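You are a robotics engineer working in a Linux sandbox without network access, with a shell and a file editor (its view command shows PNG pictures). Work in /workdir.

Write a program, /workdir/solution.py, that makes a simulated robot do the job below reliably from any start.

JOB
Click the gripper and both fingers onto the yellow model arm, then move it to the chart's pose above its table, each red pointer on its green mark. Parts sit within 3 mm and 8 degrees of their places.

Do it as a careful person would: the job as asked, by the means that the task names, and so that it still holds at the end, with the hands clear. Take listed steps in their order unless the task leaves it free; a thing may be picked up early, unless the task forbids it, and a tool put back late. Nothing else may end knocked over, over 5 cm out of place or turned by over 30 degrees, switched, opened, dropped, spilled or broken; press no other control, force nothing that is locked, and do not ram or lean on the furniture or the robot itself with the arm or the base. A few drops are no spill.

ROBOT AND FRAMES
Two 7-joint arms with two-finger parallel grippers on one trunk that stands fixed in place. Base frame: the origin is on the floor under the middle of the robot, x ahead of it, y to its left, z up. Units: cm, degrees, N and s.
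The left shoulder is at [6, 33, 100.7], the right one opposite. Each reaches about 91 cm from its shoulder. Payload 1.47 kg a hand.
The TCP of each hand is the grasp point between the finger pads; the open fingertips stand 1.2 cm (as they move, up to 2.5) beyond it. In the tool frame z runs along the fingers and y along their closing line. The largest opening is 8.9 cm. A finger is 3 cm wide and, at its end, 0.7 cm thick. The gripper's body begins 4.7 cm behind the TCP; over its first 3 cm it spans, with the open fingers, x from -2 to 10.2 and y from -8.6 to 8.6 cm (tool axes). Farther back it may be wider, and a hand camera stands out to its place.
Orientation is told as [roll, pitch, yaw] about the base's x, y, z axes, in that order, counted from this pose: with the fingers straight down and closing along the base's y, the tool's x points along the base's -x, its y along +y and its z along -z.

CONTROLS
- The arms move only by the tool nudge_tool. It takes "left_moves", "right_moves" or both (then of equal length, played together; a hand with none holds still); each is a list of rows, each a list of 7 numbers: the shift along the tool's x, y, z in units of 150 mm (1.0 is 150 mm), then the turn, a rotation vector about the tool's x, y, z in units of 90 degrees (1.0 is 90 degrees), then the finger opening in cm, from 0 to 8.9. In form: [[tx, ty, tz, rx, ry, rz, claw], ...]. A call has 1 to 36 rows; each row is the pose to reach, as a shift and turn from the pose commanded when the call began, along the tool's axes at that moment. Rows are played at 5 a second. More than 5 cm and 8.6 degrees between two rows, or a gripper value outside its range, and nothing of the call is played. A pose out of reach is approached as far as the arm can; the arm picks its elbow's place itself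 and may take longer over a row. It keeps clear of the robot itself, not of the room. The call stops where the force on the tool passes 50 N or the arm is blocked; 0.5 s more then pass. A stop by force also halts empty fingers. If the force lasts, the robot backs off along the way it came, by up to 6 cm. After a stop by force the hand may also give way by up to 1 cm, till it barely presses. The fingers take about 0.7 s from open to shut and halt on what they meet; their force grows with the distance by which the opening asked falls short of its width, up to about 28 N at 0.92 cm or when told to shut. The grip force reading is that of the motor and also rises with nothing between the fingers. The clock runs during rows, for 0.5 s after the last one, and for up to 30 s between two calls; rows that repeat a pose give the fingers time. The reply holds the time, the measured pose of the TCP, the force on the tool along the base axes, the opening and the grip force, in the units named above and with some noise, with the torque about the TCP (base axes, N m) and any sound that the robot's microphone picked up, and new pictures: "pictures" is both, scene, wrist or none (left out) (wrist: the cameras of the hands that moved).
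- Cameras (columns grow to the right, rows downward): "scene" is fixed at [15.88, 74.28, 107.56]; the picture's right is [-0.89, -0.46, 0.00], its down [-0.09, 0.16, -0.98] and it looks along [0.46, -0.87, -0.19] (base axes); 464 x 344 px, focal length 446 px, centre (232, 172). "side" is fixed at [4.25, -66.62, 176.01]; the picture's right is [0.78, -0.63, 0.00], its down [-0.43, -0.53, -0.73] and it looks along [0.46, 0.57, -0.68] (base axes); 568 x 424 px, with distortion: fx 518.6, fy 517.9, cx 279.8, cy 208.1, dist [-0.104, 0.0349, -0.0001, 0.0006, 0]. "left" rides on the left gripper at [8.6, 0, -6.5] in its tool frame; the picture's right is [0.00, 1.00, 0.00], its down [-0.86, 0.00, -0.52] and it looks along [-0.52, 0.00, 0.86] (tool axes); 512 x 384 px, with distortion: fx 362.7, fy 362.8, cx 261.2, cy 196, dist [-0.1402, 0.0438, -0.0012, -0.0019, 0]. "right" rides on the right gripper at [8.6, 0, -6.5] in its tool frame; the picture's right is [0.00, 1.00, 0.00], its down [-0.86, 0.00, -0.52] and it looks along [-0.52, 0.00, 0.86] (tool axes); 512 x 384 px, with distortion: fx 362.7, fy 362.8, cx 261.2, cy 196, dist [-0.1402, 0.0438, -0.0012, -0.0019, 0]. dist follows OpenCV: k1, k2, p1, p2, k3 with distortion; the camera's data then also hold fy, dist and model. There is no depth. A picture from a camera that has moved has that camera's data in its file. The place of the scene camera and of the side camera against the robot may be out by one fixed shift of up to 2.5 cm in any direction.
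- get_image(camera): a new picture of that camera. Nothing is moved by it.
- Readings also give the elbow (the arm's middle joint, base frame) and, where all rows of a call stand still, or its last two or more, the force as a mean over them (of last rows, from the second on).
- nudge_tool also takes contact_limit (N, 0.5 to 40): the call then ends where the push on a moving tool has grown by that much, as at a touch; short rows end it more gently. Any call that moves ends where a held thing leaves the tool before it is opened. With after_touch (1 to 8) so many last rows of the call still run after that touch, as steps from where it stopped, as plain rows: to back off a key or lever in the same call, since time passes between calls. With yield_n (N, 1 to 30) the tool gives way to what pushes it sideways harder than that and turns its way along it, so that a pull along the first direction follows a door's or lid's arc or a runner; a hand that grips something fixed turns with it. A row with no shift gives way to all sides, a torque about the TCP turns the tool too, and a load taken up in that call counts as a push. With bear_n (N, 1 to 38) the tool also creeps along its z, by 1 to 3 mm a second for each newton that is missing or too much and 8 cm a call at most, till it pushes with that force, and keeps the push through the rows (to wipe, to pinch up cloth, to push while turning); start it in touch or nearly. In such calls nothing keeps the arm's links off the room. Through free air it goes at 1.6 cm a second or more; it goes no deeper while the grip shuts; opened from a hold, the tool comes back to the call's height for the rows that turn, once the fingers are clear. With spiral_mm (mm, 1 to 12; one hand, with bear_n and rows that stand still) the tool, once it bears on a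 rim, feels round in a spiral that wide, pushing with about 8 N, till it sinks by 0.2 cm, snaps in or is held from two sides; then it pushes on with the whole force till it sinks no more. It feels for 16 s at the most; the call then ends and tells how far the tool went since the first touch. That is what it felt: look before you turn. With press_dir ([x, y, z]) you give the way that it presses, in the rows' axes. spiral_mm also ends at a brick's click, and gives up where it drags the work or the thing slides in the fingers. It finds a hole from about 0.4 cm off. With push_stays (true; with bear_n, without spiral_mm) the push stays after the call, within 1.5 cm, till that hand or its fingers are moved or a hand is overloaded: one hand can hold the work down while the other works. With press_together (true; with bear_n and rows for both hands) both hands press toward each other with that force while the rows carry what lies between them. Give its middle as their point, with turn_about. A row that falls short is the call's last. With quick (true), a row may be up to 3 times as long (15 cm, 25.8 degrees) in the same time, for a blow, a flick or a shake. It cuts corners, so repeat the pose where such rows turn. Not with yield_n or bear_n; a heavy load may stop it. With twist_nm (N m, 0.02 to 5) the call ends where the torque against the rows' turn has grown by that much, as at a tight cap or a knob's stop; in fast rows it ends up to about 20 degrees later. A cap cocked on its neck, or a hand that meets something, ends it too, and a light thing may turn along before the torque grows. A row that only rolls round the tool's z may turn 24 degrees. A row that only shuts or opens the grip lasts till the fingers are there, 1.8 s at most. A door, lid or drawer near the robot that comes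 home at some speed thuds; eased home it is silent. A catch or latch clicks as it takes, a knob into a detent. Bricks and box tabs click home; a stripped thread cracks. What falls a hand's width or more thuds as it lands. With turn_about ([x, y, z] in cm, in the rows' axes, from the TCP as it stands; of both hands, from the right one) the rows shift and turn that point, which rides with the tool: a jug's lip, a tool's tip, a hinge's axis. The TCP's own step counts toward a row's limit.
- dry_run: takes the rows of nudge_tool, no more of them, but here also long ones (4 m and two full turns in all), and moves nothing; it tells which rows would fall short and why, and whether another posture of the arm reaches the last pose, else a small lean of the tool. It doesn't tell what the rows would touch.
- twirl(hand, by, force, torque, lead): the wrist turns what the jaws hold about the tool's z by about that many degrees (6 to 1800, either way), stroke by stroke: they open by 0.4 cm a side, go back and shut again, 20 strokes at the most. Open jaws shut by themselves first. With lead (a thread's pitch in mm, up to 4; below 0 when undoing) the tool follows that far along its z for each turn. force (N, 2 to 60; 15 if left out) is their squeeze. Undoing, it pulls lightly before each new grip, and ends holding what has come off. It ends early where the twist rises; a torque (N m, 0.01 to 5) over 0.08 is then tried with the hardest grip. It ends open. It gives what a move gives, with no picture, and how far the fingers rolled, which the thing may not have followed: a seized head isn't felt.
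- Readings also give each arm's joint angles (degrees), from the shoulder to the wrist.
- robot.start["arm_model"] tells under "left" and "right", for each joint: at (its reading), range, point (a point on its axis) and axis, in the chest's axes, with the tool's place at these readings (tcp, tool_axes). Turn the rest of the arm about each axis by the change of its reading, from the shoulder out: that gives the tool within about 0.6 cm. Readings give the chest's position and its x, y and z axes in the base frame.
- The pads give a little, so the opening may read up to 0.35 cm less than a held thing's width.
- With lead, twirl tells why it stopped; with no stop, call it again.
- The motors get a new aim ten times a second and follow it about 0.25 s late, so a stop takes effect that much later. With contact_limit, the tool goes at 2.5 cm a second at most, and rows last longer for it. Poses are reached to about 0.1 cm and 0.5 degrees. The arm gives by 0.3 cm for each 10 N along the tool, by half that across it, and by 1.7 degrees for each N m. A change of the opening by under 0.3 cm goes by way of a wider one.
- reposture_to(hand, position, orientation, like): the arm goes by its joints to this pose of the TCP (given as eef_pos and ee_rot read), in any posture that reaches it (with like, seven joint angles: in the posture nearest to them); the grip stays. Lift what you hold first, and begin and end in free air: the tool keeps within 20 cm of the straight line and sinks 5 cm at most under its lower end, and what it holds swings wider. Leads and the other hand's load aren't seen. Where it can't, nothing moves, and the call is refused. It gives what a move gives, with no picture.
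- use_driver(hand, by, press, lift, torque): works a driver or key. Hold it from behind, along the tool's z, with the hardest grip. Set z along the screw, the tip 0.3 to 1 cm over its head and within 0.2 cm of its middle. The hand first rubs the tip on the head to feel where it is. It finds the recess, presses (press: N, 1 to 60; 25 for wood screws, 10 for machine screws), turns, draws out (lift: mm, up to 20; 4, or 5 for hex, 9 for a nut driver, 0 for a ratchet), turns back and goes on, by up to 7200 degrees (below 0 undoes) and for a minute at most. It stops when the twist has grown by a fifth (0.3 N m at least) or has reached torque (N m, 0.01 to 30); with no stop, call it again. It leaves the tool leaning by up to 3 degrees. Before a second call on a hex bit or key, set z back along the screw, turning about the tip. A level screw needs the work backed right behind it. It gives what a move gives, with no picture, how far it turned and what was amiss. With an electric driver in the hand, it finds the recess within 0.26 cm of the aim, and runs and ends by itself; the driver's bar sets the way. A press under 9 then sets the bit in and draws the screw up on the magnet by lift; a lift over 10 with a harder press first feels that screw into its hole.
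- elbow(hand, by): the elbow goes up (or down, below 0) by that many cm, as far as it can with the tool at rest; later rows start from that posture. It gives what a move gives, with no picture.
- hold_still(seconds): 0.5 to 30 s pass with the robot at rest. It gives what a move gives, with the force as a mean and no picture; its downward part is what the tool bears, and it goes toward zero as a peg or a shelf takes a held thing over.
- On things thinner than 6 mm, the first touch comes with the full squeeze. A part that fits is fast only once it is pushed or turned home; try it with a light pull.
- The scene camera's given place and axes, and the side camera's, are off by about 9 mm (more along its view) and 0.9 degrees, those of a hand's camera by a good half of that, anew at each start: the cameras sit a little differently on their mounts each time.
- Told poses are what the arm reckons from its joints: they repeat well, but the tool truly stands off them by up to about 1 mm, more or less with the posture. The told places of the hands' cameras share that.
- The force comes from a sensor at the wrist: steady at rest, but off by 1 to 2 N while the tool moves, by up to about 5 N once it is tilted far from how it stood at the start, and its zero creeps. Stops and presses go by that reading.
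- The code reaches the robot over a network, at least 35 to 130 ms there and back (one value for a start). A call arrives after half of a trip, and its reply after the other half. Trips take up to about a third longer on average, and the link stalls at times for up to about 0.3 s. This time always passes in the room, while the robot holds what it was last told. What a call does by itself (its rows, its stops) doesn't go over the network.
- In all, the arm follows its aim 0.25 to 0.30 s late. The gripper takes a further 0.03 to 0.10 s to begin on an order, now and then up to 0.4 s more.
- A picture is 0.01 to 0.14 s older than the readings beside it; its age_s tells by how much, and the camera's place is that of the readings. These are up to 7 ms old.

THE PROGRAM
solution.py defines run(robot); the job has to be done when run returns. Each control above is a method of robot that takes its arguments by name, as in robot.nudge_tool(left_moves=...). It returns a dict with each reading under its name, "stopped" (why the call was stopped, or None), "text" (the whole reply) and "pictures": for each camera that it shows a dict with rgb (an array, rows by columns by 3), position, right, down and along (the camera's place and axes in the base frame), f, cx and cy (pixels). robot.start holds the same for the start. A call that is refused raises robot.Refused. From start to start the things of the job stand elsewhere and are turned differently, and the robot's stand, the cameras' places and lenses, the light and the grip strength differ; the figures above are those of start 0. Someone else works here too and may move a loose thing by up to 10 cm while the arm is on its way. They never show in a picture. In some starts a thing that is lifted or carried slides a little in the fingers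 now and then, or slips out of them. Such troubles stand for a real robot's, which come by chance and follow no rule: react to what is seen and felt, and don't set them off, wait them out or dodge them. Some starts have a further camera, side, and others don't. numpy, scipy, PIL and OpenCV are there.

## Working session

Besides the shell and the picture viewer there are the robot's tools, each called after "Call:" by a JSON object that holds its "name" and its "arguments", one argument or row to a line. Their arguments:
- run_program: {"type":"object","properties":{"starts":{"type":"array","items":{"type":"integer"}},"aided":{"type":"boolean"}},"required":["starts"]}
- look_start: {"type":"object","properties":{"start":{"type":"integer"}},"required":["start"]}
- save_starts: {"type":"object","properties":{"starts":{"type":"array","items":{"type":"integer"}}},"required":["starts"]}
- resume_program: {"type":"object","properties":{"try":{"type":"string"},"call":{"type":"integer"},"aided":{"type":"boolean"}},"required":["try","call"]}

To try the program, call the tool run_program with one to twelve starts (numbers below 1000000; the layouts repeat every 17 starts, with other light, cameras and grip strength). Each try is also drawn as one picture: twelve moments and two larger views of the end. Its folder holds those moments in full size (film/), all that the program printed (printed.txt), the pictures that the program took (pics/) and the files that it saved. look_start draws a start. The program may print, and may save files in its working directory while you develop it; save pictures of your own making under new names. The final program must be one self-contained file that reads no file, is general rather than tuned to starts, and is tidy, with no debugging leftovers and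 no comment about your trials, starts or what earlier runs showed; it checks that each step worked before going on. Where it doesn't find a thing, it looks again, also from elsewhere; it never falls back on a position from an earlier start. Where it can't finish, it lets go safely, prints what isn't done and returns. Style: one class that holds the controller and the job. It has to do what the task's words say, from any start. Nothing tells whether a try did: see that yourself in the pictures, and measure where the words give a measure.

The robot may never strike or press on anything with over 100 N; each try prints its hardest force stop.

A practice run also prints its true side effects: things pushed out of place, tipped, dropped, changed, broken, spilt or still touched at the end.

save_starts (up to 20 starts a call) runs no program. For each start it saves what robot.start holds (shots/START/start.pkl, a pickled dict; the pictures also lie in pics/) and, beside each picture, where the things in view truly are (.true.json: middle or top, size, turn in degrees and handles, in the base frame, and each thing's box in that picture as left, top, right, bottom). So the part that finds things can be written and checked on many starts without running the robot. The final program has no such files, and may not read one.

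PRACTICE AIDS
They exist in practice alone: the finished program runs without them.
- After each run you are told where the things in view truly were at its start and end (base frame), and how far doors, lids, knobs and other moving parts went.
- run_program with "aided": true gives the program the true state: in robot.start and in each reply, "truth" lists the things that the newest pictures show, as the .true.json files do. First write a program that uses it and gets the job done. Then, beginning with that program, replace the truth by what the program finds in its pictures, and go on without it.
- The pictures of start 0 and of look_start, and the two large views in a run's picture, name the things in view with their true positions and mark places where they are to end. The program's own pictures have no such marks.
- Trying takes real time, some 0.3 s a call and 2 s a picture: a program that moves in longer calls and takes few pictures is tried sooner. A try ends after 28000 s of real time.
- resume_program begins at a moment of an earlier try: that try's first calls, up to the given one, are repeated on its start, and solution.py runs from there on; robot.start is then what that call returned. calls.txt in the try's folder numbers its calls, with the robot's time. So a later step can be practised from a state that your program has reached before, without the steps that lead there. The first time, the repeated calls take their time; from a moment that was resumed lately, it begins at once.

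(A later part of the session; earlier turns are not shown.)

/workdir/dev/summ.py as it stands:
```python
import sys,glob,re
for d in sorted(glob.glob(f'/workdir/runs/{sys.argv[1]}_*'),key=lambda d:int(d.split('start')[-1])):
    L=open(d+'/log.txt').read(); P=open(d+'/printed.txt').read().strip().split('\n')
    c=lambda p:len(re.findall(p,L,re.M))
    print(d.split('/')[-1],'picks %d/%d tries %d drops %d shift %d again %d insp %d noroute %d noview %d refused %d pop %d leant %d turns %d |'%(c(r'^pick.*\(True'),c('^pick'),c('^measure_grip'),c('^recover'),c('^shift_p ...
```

Call:
{"name": "run_program", "arguments": {
  "starts": [18,19,24,29,30,31,32,33,34,35,36,37],
  "aided": true
}}

```text
start 18: the program ran to its end; ended at 257 s after 168 calls; force stops 0; side effects: none; picture: runs/022_start18/film.png
truly, at the start (base frame, cm): model gripper middle [29.0, -4.3, 75.2], turned -146.0 degrees; model finger middle [25.6, 8.9, 75.9], turned -30.0 degrees; model finger middle [37.4, 8.9, 76.9], turned 103.0 degrees; model arm flange middle [45.5, 19.7, 98.5], turned to 0.0 degrees (shut -30.0, open 150.0); model arm wrist middle [45.5, 19.7, 96.2], turned to -60.0 degrees (shut -90.0, open 120.0); model forearm middle [44.1, 25.6, 92.2], turned to 120.0 degrees (shut 0.0, open 120.0); model arm boom middle [43.1, 23.9, 86.3], turned to -60.0 degrees (shut -60.0, open 60.0); model arm turret middle [46.8, 20.4, 81.9], turned to 30.0 degrees (shut -120.0, open 120.0); parts block middle [37.7, 35.0, 74.9], turned -90.0 degrees; model arm chart middle [70.1, -4.9, 87.3], turned -99.0 degrees
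truly, at the end (base frame, cm): model gripper middle [36.6, 5.2, 89.3], turned -30.0 degrees; model finger middle [35.5, 5.9, 86.9], turned -30.0 degrees; model finger middle [37.8, 4.6, 86.9], turned 151.0 degrees; red hose plug middle [26.4, 55.3, 74.7], turned -7.0 degrees; black hose plug middle [37.2, 56.3, 74.7], turned -7.0 degrees; yellow hose plug middle [33.6, 62.8, 74.7], turned -7.0 degrees; blue hose plug middle [30.0, 66.8, 74.7], turned -7.0 degrees; parts block middle [37.7, 35.0, 74.9], turned -90.0 degrees
truly, parts that move: model arm flange turns from -30 (shut) to 150 (open) degrees: 0 at the start, -0.2 to 90 on the way, 90 at the end; model arm wrist turns from -90 (shut) to 120 (open) degrees: -60 at the start, -60.5 to 91.6 on the way, 90.7 at the end; model forearm turns from 0 (shut) to 120 (open) degrees: 120 at the start, 60.5 to 120 on the way, 60.5 at the end; model arm boom turns from -60 (shut) to 60 (open) degrees: -60 at the start, -60 to 29.5 on the way, 29.5 at the end; model arm turret turns from -120 (shut) to 120 (open) degrees: 30 at the start, -29.9 to 30 on the way, -29.9 at the end
Done: parts mounted, all pointers on their marks.
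real 194 s, robot 158 s; calls 168, pics 26

start 19: the program ran to its end; ended at 286 s after 193 calls; force stops 0; side effects: none; picture: runs/022_start19/film.png
truly, at the start (base frame, cm): model gripper middle [47.1, -7.7, 75.2], turned -74.0 degrees; model finger middle [58.5, -5.4, 76.9], turned -58.0 degrees; model finger middle [48.9, -13.1, 75.9], turned -95.0 degrees; model forearm middle [64.1, 0.6, 92.2], turned to 120.0 degrees (shut 0.0, open 120.0); model arm flange middle [65.5, -5.3, 98.5], turned to 0.0 degrees (shut -30.0, open 150.0); model arm wrist middle [65.5, -5.3, 96.2], turned to -60.0 degrees (shut -90.0, open 120.0); model arm boom middle [63.1, -1.1, 86.3], turned to -60.0 degrees (shut -60.0, open 60.0); parts block middle [57.7, 10.0, 74.9], turned -90.0 degrees; red hose plug middle [46.4, 30.3, 74.7], turned -7.0 degrees; model arm turret middle [66.8, -4.6, 81.9], turned to 30.0 degrees (shut -120.0, open 120.0); black hose plug middle [57.2, 31.3, 74.7], turned -7.0 degrees; yellow hose plug middle [53.6, 37.8, 74.7], turned -7.0 degrees; blue hose plug middle [50.0, 41.8, 74.7], turned -7.0 degrees; green hose plug middle [60.8, 40.8, 74.7], turned -7.0 degrees
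truly, at the end (base frame, cm): model gripper middle [56.6, -19.9, 89.2], turned -30.0 degrees; model finger middle [57.7, -20.6, 86.8], turned 55.0 degrees; model finger middle [55.5, -19.3, 86.8], turned -35.0 degrees
truly, parts that move: model forearm turns from 0 (shut) to 120 (open) degrees: 120 at the start, 60.3 to 120 on the way, 60.3 at the end; model arm flange turns from -30 (shut) to 150 (open) degrees: 0 at the start, 0 to 90.3 on the way, 90 at the end; model arm wrist turns from -90 (shut) to 120 (open) degrees: -60 at the start, -60.5 to 89.7 on the way, 89.7 at the end; model arm boom turns from -60 (shut) to 60 (open) degrees: -60 at the start, -60 to 30 on the way, 30 at the end; model arm turret turns from -120 (shut) to 120 (open) degrees: 30 at the start, -29.8 to 30.1 on the way, -29.8 at the end
Done: parts mounted, all pointers on their marks.
real 226 s, robot 185 s; calls 193, pics 33

start 24: the program ran to its end; ended at 255 s after 164 calls; force stops 0; side effects: none; picture: runs/022_start24/film.png
truly, at the start (base frame, cm): model gripper middle [36.4, -31.2, 75.2], turned 81.0 degrees; model finger middle [40.3, 4.9, 75.9], turned -72.0 degrees; model finger middle [37.9, -21.4, 75.9], turned -179.0 degrees; model arm flange middle [55.5, -5.3, 98.5], turned to 0.0 degrees (shut -30.0, open 150.0); model arm wrist middle [55.5, -5.3, 96.2], turned to -60.0 degrees (shut -90.0, open 120.0); model forearm middle [54.1, 0.6, 92.2], turned to 120.0 degrees (shut 0.0, open 120.0); model arm boom middle [53.1, -1.1, 86.3], turned to -60.0 degrees (shut -60.0, open 60.0); model arm turret middle [56.8, -4.6, 81.9], turned to 30.0 degrees (shut -120.0, open 120.0); parts block middle [47.7, 10.0, 74.9], turned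 -90.0 degrees
truly, at the end (base frame, cm): model gripper middle [46.6, -19.9, 89.3], turned 149.0 degrees; model finger middle [47.7, -20.5, 86.9], turned -29.0 degrees; model finger middle [45.5, -19.2, 86.9], turned 150.0 degrees; model arm wrist middle [46.6, -19.8, 93.2], turned to 89.6 degrees (shut -90.0, open 120.0)
truly, parts that move: model arm flange turns from -30 (shut) to 150 (open) degrees: 0 at the start, 0 to 90 on the way, 90 at the end; model arm wrist turns from -90 (shut) to 120 (open) degrees: -60 at the start, -60 to 89.6 on the way, 89.6 at the end; model forearm turns from 0 (shut) to 120 (open) degrees: 120 at the start, 60.5 to 120 on the way, 60.5 at the end; model arm boom turns from -60 (shut) to 60 (open) degrees: -60 at the start, -60 to 29.6 on the way, 29.6 at the end; model arm turret turns from -120 (shut) to 120 (open) degrees: 30 at the start, -29.9 to 30 on the way, -29.9 at the end
Done: parts mounted, all pointers on their marks.
real 219 s, robot 163 s; calls 164, pics 26

start 29: the program ran to its end; ended at 238 s after 150 calls; force stops 0; side effects: none; picture: runs/022_start29/film.png
truly, at the start (base frame, cm): model gripper middle [55.3, -30.7, 75.2], turned 48.0 degrees; model finger middle [63.8, 13.7, 75.9], turned 3.0 degrees; model finger middle [60.9, 7.6, 75.9], turned 59.0 degrees; model forearm middle [54.1, 0.6, 92.2], turned to 120.0 degrees (shut 0.0, open 120.0); model arm flange middle [55.5, -5.3, 98.5], turned to 0.0 degrees (shut -30.0, open 150.0); model arm wrist middle [55.5, -5.3, 96.2], turned to -60.0 degrees (shut -90.0, open 120.0); model arm boom middle [53.1, -1.1, 86.3], turned to -60.0 degrees (shut -60.0, open 60.0); parts block middle [47.7, 10.0, 74.9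], turned -90.0 degrees; model arm turret middle [56.8, -4.6, 81.9], turned to 30.0 degrees (shut -120.0, open 120.0); black hose plug middle [47.2, 31.3, 74.7], turned -7.0 degrees; red hose plug middle [36.4, 30.3, 74.7], turned -7.0 degrees; yellow hose plug middle [43.6, 37.8, 74.7], turned -7.0 degrees; model arm chart middle [75.6, -24.7, 87.3], turned -100.0 degrees; green hose plug middle [50.8, 40.8, 74.7], turned -7.0 degrees
truly, at the end (base frame, cm): model gripper middle [46.6, -19.9, 89.2], turned 150.0 degrees; model finger middle [45.5, -19.3, 86.8], turned -120.0 degrees; model finger middle [47.7, -20.5, 86.8], turned 149.0 degrees; model arm wrist middle [46.6, -19.9, 93.1], turned to 89.5 degrees (shut -90.0, open 120.0)
truly, parts that move: model forearm turns from 0 (shut) to 120 (open) degrees: 120 at the start, 60.5 to 120 on the way, 60.5 at the end; model arm flange turns from -30 (shut) to 150 (open) degrees: 0 at the start, 0 to 90 on the way, 90 at the end; model arm wrist turns from -90 (shut) to 120 (open) degrees: -60 at the start, -60.1 to 89.5 on the way, 89.5 at the end; model arm boom turns from -60 (shut) to 60 (open) degrees: -60 at the start, -60 to 29.9 on the way, 29.9 at the end; model arm turret turns from -120 (shut) to 120 (open) degrees: 30 at the start, -29.8 to 30 on the way, -29.8 at the end
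Done: parts mounted, all pointers on their marks.
real 191 s, robot 149 s; calls 150, pics 26

start 30: the program ran to its end; ended at 251 s after 162 calls; force stops 0; side effects: none; picture: runs/022_start30/film.png
truly, at the start (base frame, cm): model gripper middle [54.6, -26.5, 75.2], turned -143.0 degrees; model finger middle [33.7, -9.5, 75.9], turned -166.0 degrees; model finger middle [51.2, -10.6, 76.9], turned -37.0 degrees; model arm flange middle [55.5, -0.3, 98.5], turned to 0.0 degrees (shut -30.0, open 150.0); model arm wrist middle [55.5, -0.3, 96.2], turned to -60.0 degrees (shut -90.0, open 120.0); model forearm middle [54.1, 5.6, 92.2], turned to 120.0 degrees (shut 0.0, open 120.0); model arm boom middle [53.1, 3.9, 86.3], turned to -60.0 degrees (shut -60.0, open 60.0); model arm turret middle [56.8, 0.4, 81.9], turned to 30.0 degrees (shut -120.0, open 120.0); parts block middle [47.7, 15.0, 74.9], turned -90.0 degrees; model arm chart middle [73.4, -31.9, 87.3], turned -100.0 degrees; red hose plug middle [36.4, 35.3, 74.7], turned -7.0 degrees
truly, at the end (base frame, cm): model gripper middle [46.5, -14.9, 89.2], turned -31.0 degrees; model finger middle [45.4, -14.2, 86.9], turned 148.0 degrees; model finger middle [47.6, -15.6, 86.9], turned -31.0 degrees
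truly, parts that move: model arm flange turns from -30 (shut) to 150 (open) degrees: 0 at the start, 0 to 90 on the way, 90 at the end; model arm wrist turns from -90 (shut) to 120 (open) degrees: -60 at the start, -60.9 to 89.7 on the way, 89.7 at the end; model forearm turns from 0 (shut) to 120 (open) degrees: 120 at the start, 60.1 to 120 on the way, 60.1 at the end; model arm boom turns from -60 (shut) to 60 (open) degrees: -60 at the start, -60 to 29.9 on the way, 29.9 at the end; model arm turret turns from -120 (shut) to 120 (open) degrees: 30 at the start, -30.1 to 30 on the way, -30.1 at the end
Done: parts mounted, all pointers on their marks.
real 197 s, robot 158 s; calls 162, pics 27

start 31: the program ran to its end; ended at 215 s after 147 calls; force stops 0; side effects: none; picture: runs/022_start31/film.png
truly, at the start (base frame, cm): model gripper middle [43.7, -32.7, 75.2], turned -49.0 degrees; model finger middle [36.1, -1.5, 75.9], turned 12.0 degrees; model finger middle [53.7, -10.2, 76.9], turned 116.0 degrees; model arm flange middle [55.5, -0.3, 98.5], turned to 0.0 degrees (shut -30.0, open 150.0); model arm wrist middle [55.5, -0.3, 96.2], turned to -60.0 degrees (shut -90.0, open 120.0); model forearm middle [54.1, 5.6, 92.2], turned to 120.0 degrees (shut 0.0, open 120.0); model arm boom middle [53.1, 3.9, 86.3], turned to -60.0 degrees (shut -60.0, open 60.0); model arm turret middle [56.8, 0.4, 81.9], turned to 30.0 degrees (shut -120.0, open 120.0); parts block middle [47.7, 15.0, 74.9], turned -90.0 degrees; model arm chart middle [74.5, -27.9, 87.3], turned -103.0 degrees; red hose plug middle [36.4, 35.3, 74.7], turned -7.0 degrees; black hose plug middle [47.2, 36.3, 74.7], turned -7.0 degrees
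truly, at the end (base frame, cm): model gripper middle [46.6, -14.9, 89.3], turned -31.0 degrees; model finger middle [45.4, -14.2, 87.0], turned -121.0 degrees; model finger middle [47.7, -15.5, 87.0], turned 149.0 degrees; blue hose plug middle [40.0, 46.8, 74.7], turned -7.0 degrees; red hose plug middle [36.4, 35.3, 74.7], turned -7.0 degrees; yellow hose plug middle [43.6, 42.8, 74.7], turned -7.0 degrees
truly, parts that move: model arm flange turns from -30 (shut) to 150 (open) degrees: 0 at the start, -0.1 to 90.3 on the way, 90 at the end; model arm wrist turns from -90 (shut) to 120 (open) degrees: -60 at the start, -60.1 to 90.1 on the way, 90 at the end; model forearm turns from 0 (shut) to 120 (open) degrees: 120 at the start, 59.9 to 120 on the way, 59.9 at the end; model arm boom turns from -60 (shut) to 60 (open) degrees: -60 at the start, -60 to 29.8 on the way, 29.8 at the end; model arm turret turns from -120 (shut) to 120 (open) degrees: 30 at the start, -29.9 to 30.1 on the way, -29.9 at the end
Done: parts mounted, all pointers on their marks.
real 168 s, robot 138 s; calls 147, pics 26

start 32: the program ran to its end; ended at 267 s after 171 calls; force stops 0; side effects: none; picture: runs/022_start32/film.png
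truly, at the start (base frame, cm): model gripper middle [40.0, -2.1, 75.2], turned -3.0 degrees; model finger middle [44.2, 5.7, 75.9], turned -49.0 degrees; model finger middle [54.9, 26.0, 75.9], turned -150.0 degrees; model arm flange middle [60.5, 4.7, 98.5], turned to 0.0 degrees (shut -30.0, open 150.0); model arm wrist middle [60.5, 4.7, 96.2], turned to -60.0 degrees (shut -90.0, open 120.0); model forearm middle [59.1, 10.6, 92.2], turned to 120.0 degrees (shut 0.0, open 120.0); model arm boom middle [58.1, 8.9, 86.3], turned to -60.0 degrees (shut -60.0, open 60.0); model arm turret middle [61.8, 5.4, 81.9], turned to 30.0 degrees (shut -120.0, open 120.0); black hose plug middle [52.2, 41.3, 74.7], turned -7.0 degrees; parts block middle [52.7, 20.0, 74.9], turned -90.0 degrees; red hose plug middle [41.4, 40.3, 74.7], turned -7.0 degrees; yellow hose plug middle [48.6, 47.8, 74.7], turned -7.0 degrees; green hose plug middle [55.8, 50.8, 74.7], turned -7.0 degrees; blue hose plug middle [45.0, 51.8, 74.7], turned -7.0 degrees; model arm chart middle [83.6, -17.8, 87.3], turned -92.0 degrees
truly, at the end (base frame, cm): model gripper middle [51.5, -10.0, 89.0], turned 151.0 degrees; model finger middle [52.7, -10.6, 86.7], turned -119.0 degrees; model finger middle [50.4, -9.3, 86.7], turned 150.0 degrees; blue hose plug middle [45.0, 51.8, 74.7], turned -7.0 degrees; red hose plug middle [41.4, 40.3, 74.7], turned -7.0 degrees
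truly, parts that move: model arm flange turns from -30 (shut) to 150 (open) degrees: 0 at the start, -0.4 to 90 on the way, 90 at the end; model arm wrist turns from -90 (shut) to 120 (open) degrees: -60 at the start, -60.7 to 89.2 on the way, 89.1 at the end; model forearm turns from 0 (shut) to 120 (open) degrees: 120 at the start, 60.2 to 120 on the way, 60.4 at the end; model arm boom turns from -60 (shut) to 60 (open) degrees: -60 at the start, -60 to 30.3 on the way, 30.3 at the end; model arm turret turns from -120 (shut) to 120 (open) degrees: 30 at the start, -29.9 to 30 on the way, -29.9 at the end
Done: parts mounted, all pointers on their marks.
real 197 s, robot 162 s; calls 171, pics 31

start 33: the program ran to its end; ended at 301 s after 186 calls; force stops 0; side effects: none; picture: runs/022_start33/film.png
truly, at the start (base frame, cm): model gripper middle [47.8, -20.4, 75.2], turned 22.0 degrees; model finger middle [58.6, 0.2, 76.9], turned -96.0 degrees; model finger middle [57.9, 24.2, 74.6], turned -61.0 degrees; model arm flange middle [60.5, 9.7, 98.5], turned to 0.0 degrees (shut -30.0, open 150.0); model arm wrist middle [60.5, 9.7, 96.2], turned to -60.0 degrees (shut -90.0, open 120.0); model forearm middle [59.1, 15.6, 92.2], turned to 120.0 degrees (shut 0.0, open 120.0); model arm boom middle [58.1, 13.9, 86.3], turned to -60.0 degrees (shut -60.0, open 60.0); model arm turret middle [61.8, 10.4, 81.9], turned to 30.0 degrees (shut -120.0, open 120.0); parts block middle [49.8, 24.2, 74.9], turned -82.0 degrees
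truly, at the end (base frame, cm): model gripper middle [51.6, -4.8, 89.0], turned 149.0 degrees; model finger middle [52.7, -5.4, 86.7], turned -31.0 degrees; model finger middle [50.5, -4.1, 86.7], turned -121.0 degrees; red hose plug middle [41.4, 45.3, 74.7], turned -7.0 degrees; blue hose plug middle [45.0, 56.8, 74.7], turned -7.0 degrees
truly, parts that move: model arm flange turns from -30 (shut) to 150 (open) degrees: 0 at the start, -0.3 to 90 on the way, 90 at the end; model arm wrist turns from -90 (shut) to 120 (open) degrees: -60 at the start, -60 to 89.1 on the way, 89.1 at the end; model forearm turns from 0 (shut) to 120 (open) degrees: 120 at the start, 61.8 to 120 on the way, 61.8 at the end; model arm boom turns from -60 (shut) to 60 (open) degrees: -60 at the start, -60 to 29.5 on the way, 29.5 at the end; model arm turret turns from -120 (shut) to 120 (open) degrees: 30 at the start, -30.1 to 30 on the way, -30 at the end
Done: parts mounted, all pointers on their marks.
real 236 s, robot 192 s; calls 186, pics 31

start 34: the program ran to its end; ended at 365 s after 242 calls; force stops 0; side effects: none; picture: runs/022_start34/film.png
truly, at the start (base frame, cm): model gripper middle [45.7, -7.4, 75.2], turned -105.0 degrees; model finger middle [75.9, 25.9, 75.9], turned -60.0 degrees; model finger middle [48.7, 8.4, 75.9], turned 123.0 degrees; model arm flange middle [65.5, 4.7, 98.5], turned to 0.0 degrees (shut -30.0, open 150.0); model arm wrist middle [65.5, 4.7, 96.2], turned to -60.0 degrees (shut -90.0, open 120.0); model forearm middle [64.1, 10.6, 92.2], turned to 120.0 degrees (shut 0.0, open 120.0); model arm boom middle [63.1, 8.9, 86.3], turned to -60.0 degrees (shut -60.0, open 60.0); model arm turret middle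 [66.8, 5.4, 81.9], turned to 30.0 degrees (shut -120.0, open 120.0); blue hose plug middle [50.0, 51.8, 74.7], turned -7.0 degrees; model arm chart middle [84.5, -14.8, 87.3], turned -101.0 degrees; yellow hose plug middle [53.6, 47.8, 74.7], turned -7.0 degrees; red hose plug middle [46.4, 40.3, 74.7], turned -7.0 degrees; parts block middle [57.7, 20.0, 74.9], turned -90.0 degrees; green hose plug middle [60.8, 50.8, 74.7], turned -7.0 degrees; black hose plug middle [57.2, 41.3, 74.7], turned -7.0 degrees
truly, at the end (base frame, cm): model gripper middle [56.6, -10.0, 89.2], turned -30.0 degrees; model finger middle [55.5, -9.3, 86.9], turned 61.0 degrees; model finger middle [57.7, -10.6, 86.9], turned -119.0 degrees
truly, parts that move: model arm flange turns from -30 (shut) to 150 (open) degrees: 0 at the start, -0.1 to 90 on the way, 90 at the end; model arm wrist turns from -90 (shut) to 120 (open) degrees: -60 at the start, -60.5 to 89.6 on the way, 89.6 at the end; model forearm turns from 0 (shut) to 120 (open) degrees: 120 at the start, 60 to 120 on the way, 60 at the end; model arm boom turns from -60 (shut) to 60 (open) degrees: -60 at the start, -60 to 30 on the way, 30 at the end; model arm turret turns from -120 (shut) to 120 (open) degrees: 30 at the start, -29.7 to 30 on the way, -29.7 at the end
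Done: parts mounted, all pointers on their marks.
real 259 s, robot 219 s; calls 242, pics 44

start 35: the program ran to its end; ended at 271 s after 171 calls; force stops 0; side effects: none; picture: runs/022_start35/film.png
truly, at the start (base frame, cm): model gripper middle [29.0, -4.3, 75.2], turned -146.0 degrees; model finger middle [25.6, 8.9, 75.9], turned -30.0 degrees; model finger middle [37.4, 8.9, 76.9], turned 103.0 degrees; model arm flange middle [45.5, 19.7, 98.5], turned to 0.0 degrees (shut -30.0, open 150.0); model arm wrist middle [45.5, 19.7, 96.2], turned to -60.0 degrees (shut -90.0, open 120.0); model forearm middle [44.1, 25.6, 92.2], turned to 120.0 degrees (shut 0.0, open 120.0); model arm boom middle [43.1, 23.9, 86.3], turned to -60.0 degrees (shut -60.0, open 60.0); model arm turret middle [46.8, 20.4, 81.9], turned to 30.0 degrees (shut -120.0, open 120.0); parts block middle [37.7, 35.0, 74.9], turned -90.0 degrees; model arm chart middle [70.1, -4.8, 87.3], turned -99.0 degrees
truly, at the end (base frame, cm): model gripper middle [36.7, 5.2, 89.3], turned -30.0 degrees; model finger middle [35.5, 5.9, 86.9], turned -31.0 degrees; model finger middle [37.8, 4.6, 86.9], turned 150.0 degrees; red hose plug middle [26.4, 55.3, 74.7], turned -7.0 degrees; black hose plug middle [37.2, 56.3, 74.7], turned -7.0 degrees; yellow hose plug middle [33.6, 62.8, 74.7], turned -7.0 degrees; blue hose plug middle [30.0, 66.8, 74.7], turned -7.0 degrees; parts block middle [37.7, 35.0, 74.9], turned -90.0 degrees; green hose plug middle [40.8, 65.8, 74.7], turned -7.0 degrees
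truly, parts that move: model arm flange turns from -30 (shut) to 150 (open) degrees: 0 at the start, -0.3 to 90 on the way, 90 at the end; model arm wrist turns from -90 (shut) to 120 (open) degrees: -60 at the start, -60.2 to 91.1 on the way, 91 at the end; model forearm turns from 0 (shut) to 120 (open) degrees: 120 at the start, 60.4 to 120 on the way, 60.4 at the end; model arm boom turns from -60 (shut) to 60 (open) degrees: -60 at the start, -60 to 29.5 on the way, 29.5 at the end; model arm turret turns from -120 (shut) to 120 (open) degrees: 30 at the start, -29.9 to 30.1 on the way, -29.9 at the end
Done: parts mounted, all pointers on their marks.
real 203 s, robot 162 s; calls 171, pics 26

start 36: the program ran to its end; ended at 226 s after 151 calls; force stops 0; side effects: none; picture: runs/022_start36/film.png
truly, at the start (base frame, cm): model gripper middle [47.1, -7.7, 75.2], turned -74.0 degrees; model finger middle [58.5, -5.4, 76.9], turned -58.0 degrees; model finger middle [48.9, -13.1, 75.9], turned -95.0 degrees; model forearm middle [64.1, 0.6, 92.2], turned to 120.0 degrees (shut 0.0, open 120.0); model arm flange middle [65.5, -5.3, 98.5], turned to 0.0 degrees (shut -30.0, open 150.0); model arm boom middle [63.1, -1.1, 86.3], turned to -60.0 degrees (shut -60.0, open 60.0); model arm wrist middle [65.5, -5.3, 96.2], turned to -60.0 degrees (shut -90.0, open 120.0); parts block middle [57.7, 10.0, 74.9], turned -90.0 degrees; red hose plug middle [46.4, 30.3, 74.7], turned -7.0 degrees; model arm turret middle [66.8, -4.6, 81.9], turned to 30.0 degrees (shut -120.0, open 120.0); black hose plug middle [57.2, 31.3, 74.7], turned -7.0 degrees; yellow hose plug middle [53.6, 37.8, 74.7], turned -7.0 degrees; blue hose plug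 middle [50.0, 41.8, 74.7], turned -7.0 degrees; green hose plug middle [60.8, 40.8, 74.7], turned -7.0 degrees
truly, at the end (base frame, cm): model gripper middle [56.6, -19.9, 89.1], turned -29.0 degrees; model finger middle [57.7, -20.6, 86.8], turned 61.0 degrees; model finger middle [55.5, -19.3, 86.8], turned 60.0 degrees
truly, parts that move: model forearm turns from 0 (shut) to 120 (open) degrees: 120 at the start, 60.5 to 120 on the way, 60.5 at the end; model arm flange turns from -30 (shut) to 150 (open) degrees: 0 at the start, -0.1 to 90 on the way, 90 at the end; model arm boom turns from -60 (shut) to 60 (open) degrees: -60 at the start, -60 to 30 on the way, 30 at the end; model arm wrist turns from -90 (shut) to 120 (open) degrees: -60 at the start, -60.4 to 89.3 on the way, 89.3 at the end; model arm turret turns from -120 (shut) to 120 (open) degrees: 30 at the start, -29.7 to 30 on the way, -29.7 at the end
Done: parts mounted, all pointers on their marks.
real 181 s, robot 147 s; calls 151, pics 26

start 37: the program ran to its end; ended at 254 s after 163 calls; force stops 0; side effects: none; picture: runs/022_start37/film.png
truly, at the start (base frame, cm): model gripper middle [50.4, -16.1, 75.2], turned 95.0 degrees; model finger middle [39.9, -0.9, 75.9], turned 6.0 degrees; model finger middle [54.1, 12.9, 76.9], turned 150.0 degrees; model arm flange middle [55.5, 19.7, 98.5], turned to 0.0 degrees (shut -30.0, open 150.0); model arm wrist middle [55.5, 19.7, 96.2], turned to -60.0 degrees (shut -90.0, open 120.0); model forearm middle [54.1, 25.6, 92.2], turned to 120.0 degrees (shut 0.0, open 120.0); model arm boom middle [53.1, 23.9, 86.3], turned to -60.0 degrees (shut -60.0, open 60.0); model arm turret middle [56.8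, 20.4, 81.9], turned to 30.0 degrees (shut -120.0, open 120.0); parts block middle [47.7, 35.0, 74.9], turned -90.0 degrees; model arm chart middle [77.5, -7.8, 87.3], turned -76.0 degrees
truly, at the end (base frame, cm): model gripper middle [46.6, 5.1, 89.3], turned 150.0 degrees; model finger middle [45.5, 5.8, 86.9], turned 151.0 degrees; model finger middle [47.7, 4.5, 86.9], turned 150.0 degrees; red hose plug middle [36.4, 55.3, 74.7], turned -7.0 degrees; blue hose plug middle [40.0, 66.8, 74.7], turned -7.0 degrees
truly, parts that move: model arm flange turns from -30 (shut) to 150 (open) degrees: 0 at the start, -0.1 to 90.4 on the way, 90 at the end; model arm wrist turns from -90 (shut) to 120 (open) degrees: -60 at the start, -60.1 to 89.9 on the way, 89.9 at the end; model forearm turns from 0 (shut) to 120 (open) degrees: 120 at the start, 60.3 to 120 on the way, 60.3 at the end; model arm boom turns from -60 (shut) to 60 (open) degrees: -60 at the start, -60 to 29.7 on the way, 29.7 at the end; model arm turret turns from -120 (shut) to 120 (open) degrees: 30 at the start, -29.8 to 30 on the way, -29.8 at the end
Done: parts mounted, all pointers on their marks.
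real 184 s, robot 152 s; calls 163, pics 26
```

```bash
cd /workdir; python3 dev/summ.py 022; cut -c1-220 runs/022_start19/log.txt | tail -n +4; echo; cut -c1-170 runs/022_start34/log.txt | tail -n +12 | head -40
```

```text
022_start18 picks 3/3 tries 3 drops 0 shift 0 again 0 insp 2 noroute 0 noview 0 refused 0 pop 0 leant 0 turns 2 | Done: parts mounted, all pointers on their marks.
022_start19 picks 4/4 tries 3 drops 1 shift 0 again 0 insp 3 noroute 0 noview 0 refused 0 pop 0 leant 0 turns 2 | Done: parts mounted, all pointers on their marks.
022_start24 picks 3/3 tries 3 drops 0 shift 0 again 0 insp 2 noroute 5 noview 0 refused 1 pop 0 leant 0 turns 2 | Done: parts mounted, all pointers on their marks.
022_start29 picks 3/3 tries 3 drops 0 shift 0 again 0 insp 2 noroute 0 noview 0 refused 0 pop 0 leant 0 turns 2 | Done: parts mounted, all pointers on their marks.
022_start30 picks 3/3 tries 4 drops 0 shift 0 again 0 insp 2 noroute 0 noview 0 refused 0 pop 0 leant 0 turns 2 | Done: parts mounted, all pointers on their marks.
022_start31 picks 3/3 tries 3 drops 0 shift 0 again 0 insp 2 noroute 0 noview 0 refused 0 pop 0 leant 0 turns 2 | Done: parts mounted, all pointers on their marks.
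022_start32 picks 3/4 tries 3 drops 0 shift 0 again 0 insp 2 noroute 0 noview 0 refused 0 pop 0 leant 0 turns 2 | Done: parts mounted, all pointers on their marks.
022_start33 picks 4/4 tries 3 drops 0 shift 1 again 0 insp 2 noroute 0 noview 0 refused 0 pop 0 leant 0 turns 2 | Done: parts mounted, all pointers on their marks.
022_start34 picks 4/4 tries 3 drops 0 shift 1 again 1 insp 2 noroute 0 noview 0 refused 0 pop 0 leant 0 turns 2 | Done: parts mounted, all pointers on their marks.
022_start35 picks 3/3 tries 3 drops 0 shift 0 again 0 insp 2 noroute 0 noview 0 refused 1 pop 0 leant 0 turns 2 | Done: parts mounted, all pointers on their marks.
022_start36 picks 3/3 tries 3 drops 0 shift 0 again 0 insp 2 noroute 0 noview 0 refused 0 pop 0 leant 0 turns 2 | Done: parts mounted, all pointers on their marks.
022_start37 picks 3/3 tries 3 drops 0 shift 0 again 0 insp 2 noroute 0 noview 0 refused 0 pop 0 leant 0 turns 2 | Done: parts mounted, all pointers on their marks.
inspect [45-52 v11 cpu 1] (array([ 29.99, -60.53, 119.98, -59.81,   0.11]), [30.0, -60.0, 120.0, -60.0, 0.0], array([-60.52,  89.6 , -62.  , 149.65,  82.52]))
read_goal [45-52 v11 cpu 1] [-30.  30.  60.  90.  90.]
pick [52-63 v13 cpu 0] (True, 'left', 'total 2.1 lean 30 open 4.8', array([0.94]), 2.6)
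measure_grip [67-67 v14 cpu 0] (array([-0.2]), array([-0.01, -0.01,  0.02]), 'err [ 0.    0.01 -0.1 ] tilt 0/0')
measure_seat [67-67 v14 cpu 0] (0, (array([0., 0., 0., 0., 0.]), array([nan])))
   [70 nudge_tool] ['heard: snap']
parts_seen [74-74 v15 cpu 0] ([True, False, False], array([0.95, 0.01, 0.09]))
seat [63-74 v15 cpu 1] [True, False, False]
pick [74-87 v17 cpu 1] (True, 'left', 'total 2.5 lean 30 open 3.4', array([0.79]), 1.2)
   [89 reposture_to] ['heard: thud', 'stopped (left hand): the held thing left the tool; the commanded pose is now the measured one']
take_stock [108-108 v20 cpu 1] parts block [-8.82 14.75] z1.0 m1.46 err [-0.02 -0.09  0.  ] tilt 0/0 | finger [-17.51  -8.31] z1.0 m1.21 err [ 0.09 -0.05 -0.05] tilt 0/0 | finger [-7.51 -5.01] z1.0 m1.23 err [-0.   -0.05
search_near [91-108 v20 cpu 1] 
recover [89-108 v20 cpu 1] 
put_down [89-108 v20 cpu 2] 
seat [87-108 v20 cpu 2] [True, False, False]
parts_seen [116-116 v22 cpu 0] ([True, False, False], array([0.9 , 0.04, 0.04]))
inspect [108-116 v22 cpu 3] (array([ 30.21, -60.5 , 120.03, -59.31,   5.53]), [30.0, -60.0, 120.0, -60.4, 0.1], array([-61.  ,  90.4 , -62.  , 149.65,  85.08]))
pick [116-127 v24 cpu 0] (True, 'left', 'total 2.6 lean 30 open 3.4', array([0.82]), 1.2)
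measure_grip [133-133 v25 cpu 0] (array([1.28]), array([-0.26,  0.07,  0.36]), 'err [-0.07  0.06 -0.49] tilt 0/1')
measure_seat [133-133 v25 cpu 0] (1, (array([-0.09, -0.03,  0.  , -0.07, -0.74]), array([0.65])))
   [135 nudge_tool] ["stopped in row 15 (left hand): the force on the tool changed by as much as was asked; the commanded pose now lies on the row's lin"]
   [136 nudge_tool] ['heard: snap']
parts_seen [140-140 v26 cpu 0] ([True, True, False], array([0.81, 0.72, 0.04]))
seat [127-140 v26 cpu 1] [True, True, False]
pick [140-152 v28 cpu 0] (True, 'left', 'total 5.4 lean 60 open 3.4', array([0.7]), 1.2)
measure_grip [158-158 v29 cpu 0] (array([-0.08]), array([-0.01, -0.02, -0.03]), 'err [-0.03 -0.04 -0.05] tilt 1/1')
measure_seat [158-158 v29 cpu 0] (2, (array([ 0.05, -0.07,  0.01,  0.34, -0.16]), array([0.57])))
   [160 nudge_tool] ['heard: snap']
parts_seen [164-164 v30 cpu 0] ([True, True, True], array([0.8 , 0.63, 0.76]))
seat [152-164 v30 cpu 1] [True, True, True]
   [170 nudge_tool] ['heard: click, click, click']
turn_joints [164-172 v30 cpu 1] (True, 4, array([ 30.21, -60.5 , 120.03, -59.31,  90.  ]), [30.1, -60.0, 120.0, -59.7, 90.3])
   [179 nudge_tool] ['heard: click, click, click, click']
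   [180 nudge_tool] ['heard: click, click, click, click']
turn_joints [172-182 v30 cpu 1] (True, 3, array([-30.,  30.,  60.,  90.,  90.]), [-29.8, 30.0, 60.3, 89.7, 90.0])
parts_seen [192-192 v32 cpu 0] ([True, True, True], array([0.83, 0.79, 0.9 ]))
inspect [182-192 v32 cpu 4] (array([-29.96,  30.3 ,  59.78,  89.88,  91.16]), [-29.8, 30.0, 60.3, 89.7, 90.0], array([-0.42,  2.43, -0.92, -2.  ,  1.07]))
check [192-192 v32 cpu 0] True

pick [70-83 v17 cpu 1] (True, 'left', 'total 2.2 lean 30 open 3.4', array([0.73]), 1.2)
measure_grip [88-88 v18 cpu 0] (array([0.23]), array([ 0.03,  0.02, -0.01]), 'err [ 0.02  0.13 -0.05] tilt 0/0')
measure_seat [88-88 v18 cpu 0] (1, (array([ 0.07, -0.  , -0.02,  0.24,  0.  ]), array([0.85])))
   [90 nudge_tool] ['heard: snap']
parts_seen [94-94 v19 cpu 0] ([True, True, False], array([0.81, 0.69, 0.09]))
seat [83-94 v19 cpu 0] [True, True, False]
take_stock [142-142 v29 cpu 1] parts block [-8.72 14.86] z1.0 m1.65 err [ 0.02  0.08 -0.13] tilt 0/0
take_stock [157-157 v32 cpu 1] parts block [-8.72 14.86] z1.0 m1.65 err [ 0.02  0.08 -0.13] tilt 0/0 | finger [ 9.47 20.78] z1.0 m1.27 err [ 0.01  0.11 -0.15] tilt 0/0
search_near [142-157 v32 cpu 2] 
find_again [94-157 v32 cpu 5] 
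pick [157-167 v34 cpu 0] (True, 'left', 'total 0.5 lean 15 open 3.4', array([0.78]), 1.2)
   [172 nudge_tool] ["stopped in row 28 (left hand): the force on the tool changed by as much as was asked; the commanded pose now lies on the row's lin"]
take_stock [186-186 v37 cpu 0] parts block [-8.72 14.86] z1.0 m1.65 err [ 0.02  0.08 -0.13] tilt 0/0 | finger [-20.07 -14.1 ] z1.0 m1.36 err [-0.03  0.03 -0.12] tilt 0/0
search_near [174-186 v37 cpu 1] 
put_down [167-186 v37 cpu 3] 
shift_part [157-186 v37 cpu 4] 
pick [186-197 v39 cpu 0] (True, 'left', 'total 5.9 lean 60 open 3.4', array([0.68]), 1.2)
measure_grip [203-203 v40 cpu 0] (array([-0.04]), array([-0.01,  0.03, -0.02]), 'err [ 0.05  0.12 -0.13] tilt 0/0')
measure_seat [203-203 v40 cpu 0] (2, (array([ 0.02, -0.03,  0.  ,  0.14, -0.01]), array([0.94])))
   [205 nudge_tool] ['heard: snap']
parts_seen [209-209 v41 cpu 0] ([True, True, True], array([0.91, 0.69, 0.92]))
seat [197-209 v41 cpu 1] [True, True, True]
   [215 nudge_tool] ['heard: click, click, click']
turn_joints [209-217 v41 cpu 2] (True, 4, array([ 29.52, -60.49, 120.05, -59.76,  90.  ]), [30.0, -60.0, 119.9, -60.5, 89.8])
   [225 nudge_tool] ['heard: click, click, click, click']
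   [226 nudge_tool] ['heard: click, click, click, click']
turn_joints [217-228 v41 cpu 1] (True, 3, array([-30.,  30.,  60.,  90.,  90.]), [-29.7, 30.0, 60.0, 89.6, 90.0])
parts_seen [238-238 v43 cpu 0] ([True, True, True], array([0.73, 0.91, 0.9 ]))
inspect [228-238 v43 cpu 3] (array([-30.22,  29.94,  60.63,  89.29,  89.12]), [-29.7, 30.0, 60.0, 89.6, 90.0], array([-2.82,  2.67,  3.73,  0.48,  1.56]))
check [238-238 v43 cpu 0] True
```

```bash
cd /workdir/dev; ls; wc -l src/*; cat build.py; cat ed.py
```

```text
balls.txt
build.py
crop.py
devbase.py
e1.py
e10.py
e11.py
e2.py
e3.py
e4.py
e5.py
e6.py
e7.py
e8.py
e9.py
ed.py
harness.py
lib0.py
load.py
sheet.py
src
summ.py
t1.py
t10.py
t2.py
t3.py
t4.py
t5.py
t6.py
t7.py
t8.py
t9.py
t_ik.py
vis0.py
   12 src/a_head.py
  180 src/b_geom.py
  164 src/c_shapes.py
  209 src/d_cam.py
   65 src/d_edge.py
  122 src/e_kin.py
   47 src/f_room.py
  136 src/g_find.py
  785 src/z_job.py
 1720 total
import glob,sys
src=''.join(open(f).read() for f in sorted(glob.glob('/workdir/dev/src/*.py')))
if len(sys.argv)>1:
    src+='\n\n'+open('/workdir/dev/devbase.py').read()+'\n\n'+open(sys.argv[1]).read()
else:
    src+='\n\ndef run(robot):\n    ModelArmJob(robot).run()\n'
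open('/workdir/solution.py','w').write(src)
compile(src,'solution.py','exec'); print(len(src.split('\n')),'lines')
def sub(f,a,b):
    f='/workdir/dev/src/'+f; s=open(f).read(); assert s.count(a)==1,(f,a,s.count(a)); open(f,'w').write(s.replace(a,b))
def between(f,a,b,new):
    f='/workdir/dev/src/'+f; s=open(f).read(); i=s.index(a); k=s.index(b,i) if b else len(s); open(f,'w').write(s[:i]+new+s[k:])
J='z_job.py'
```

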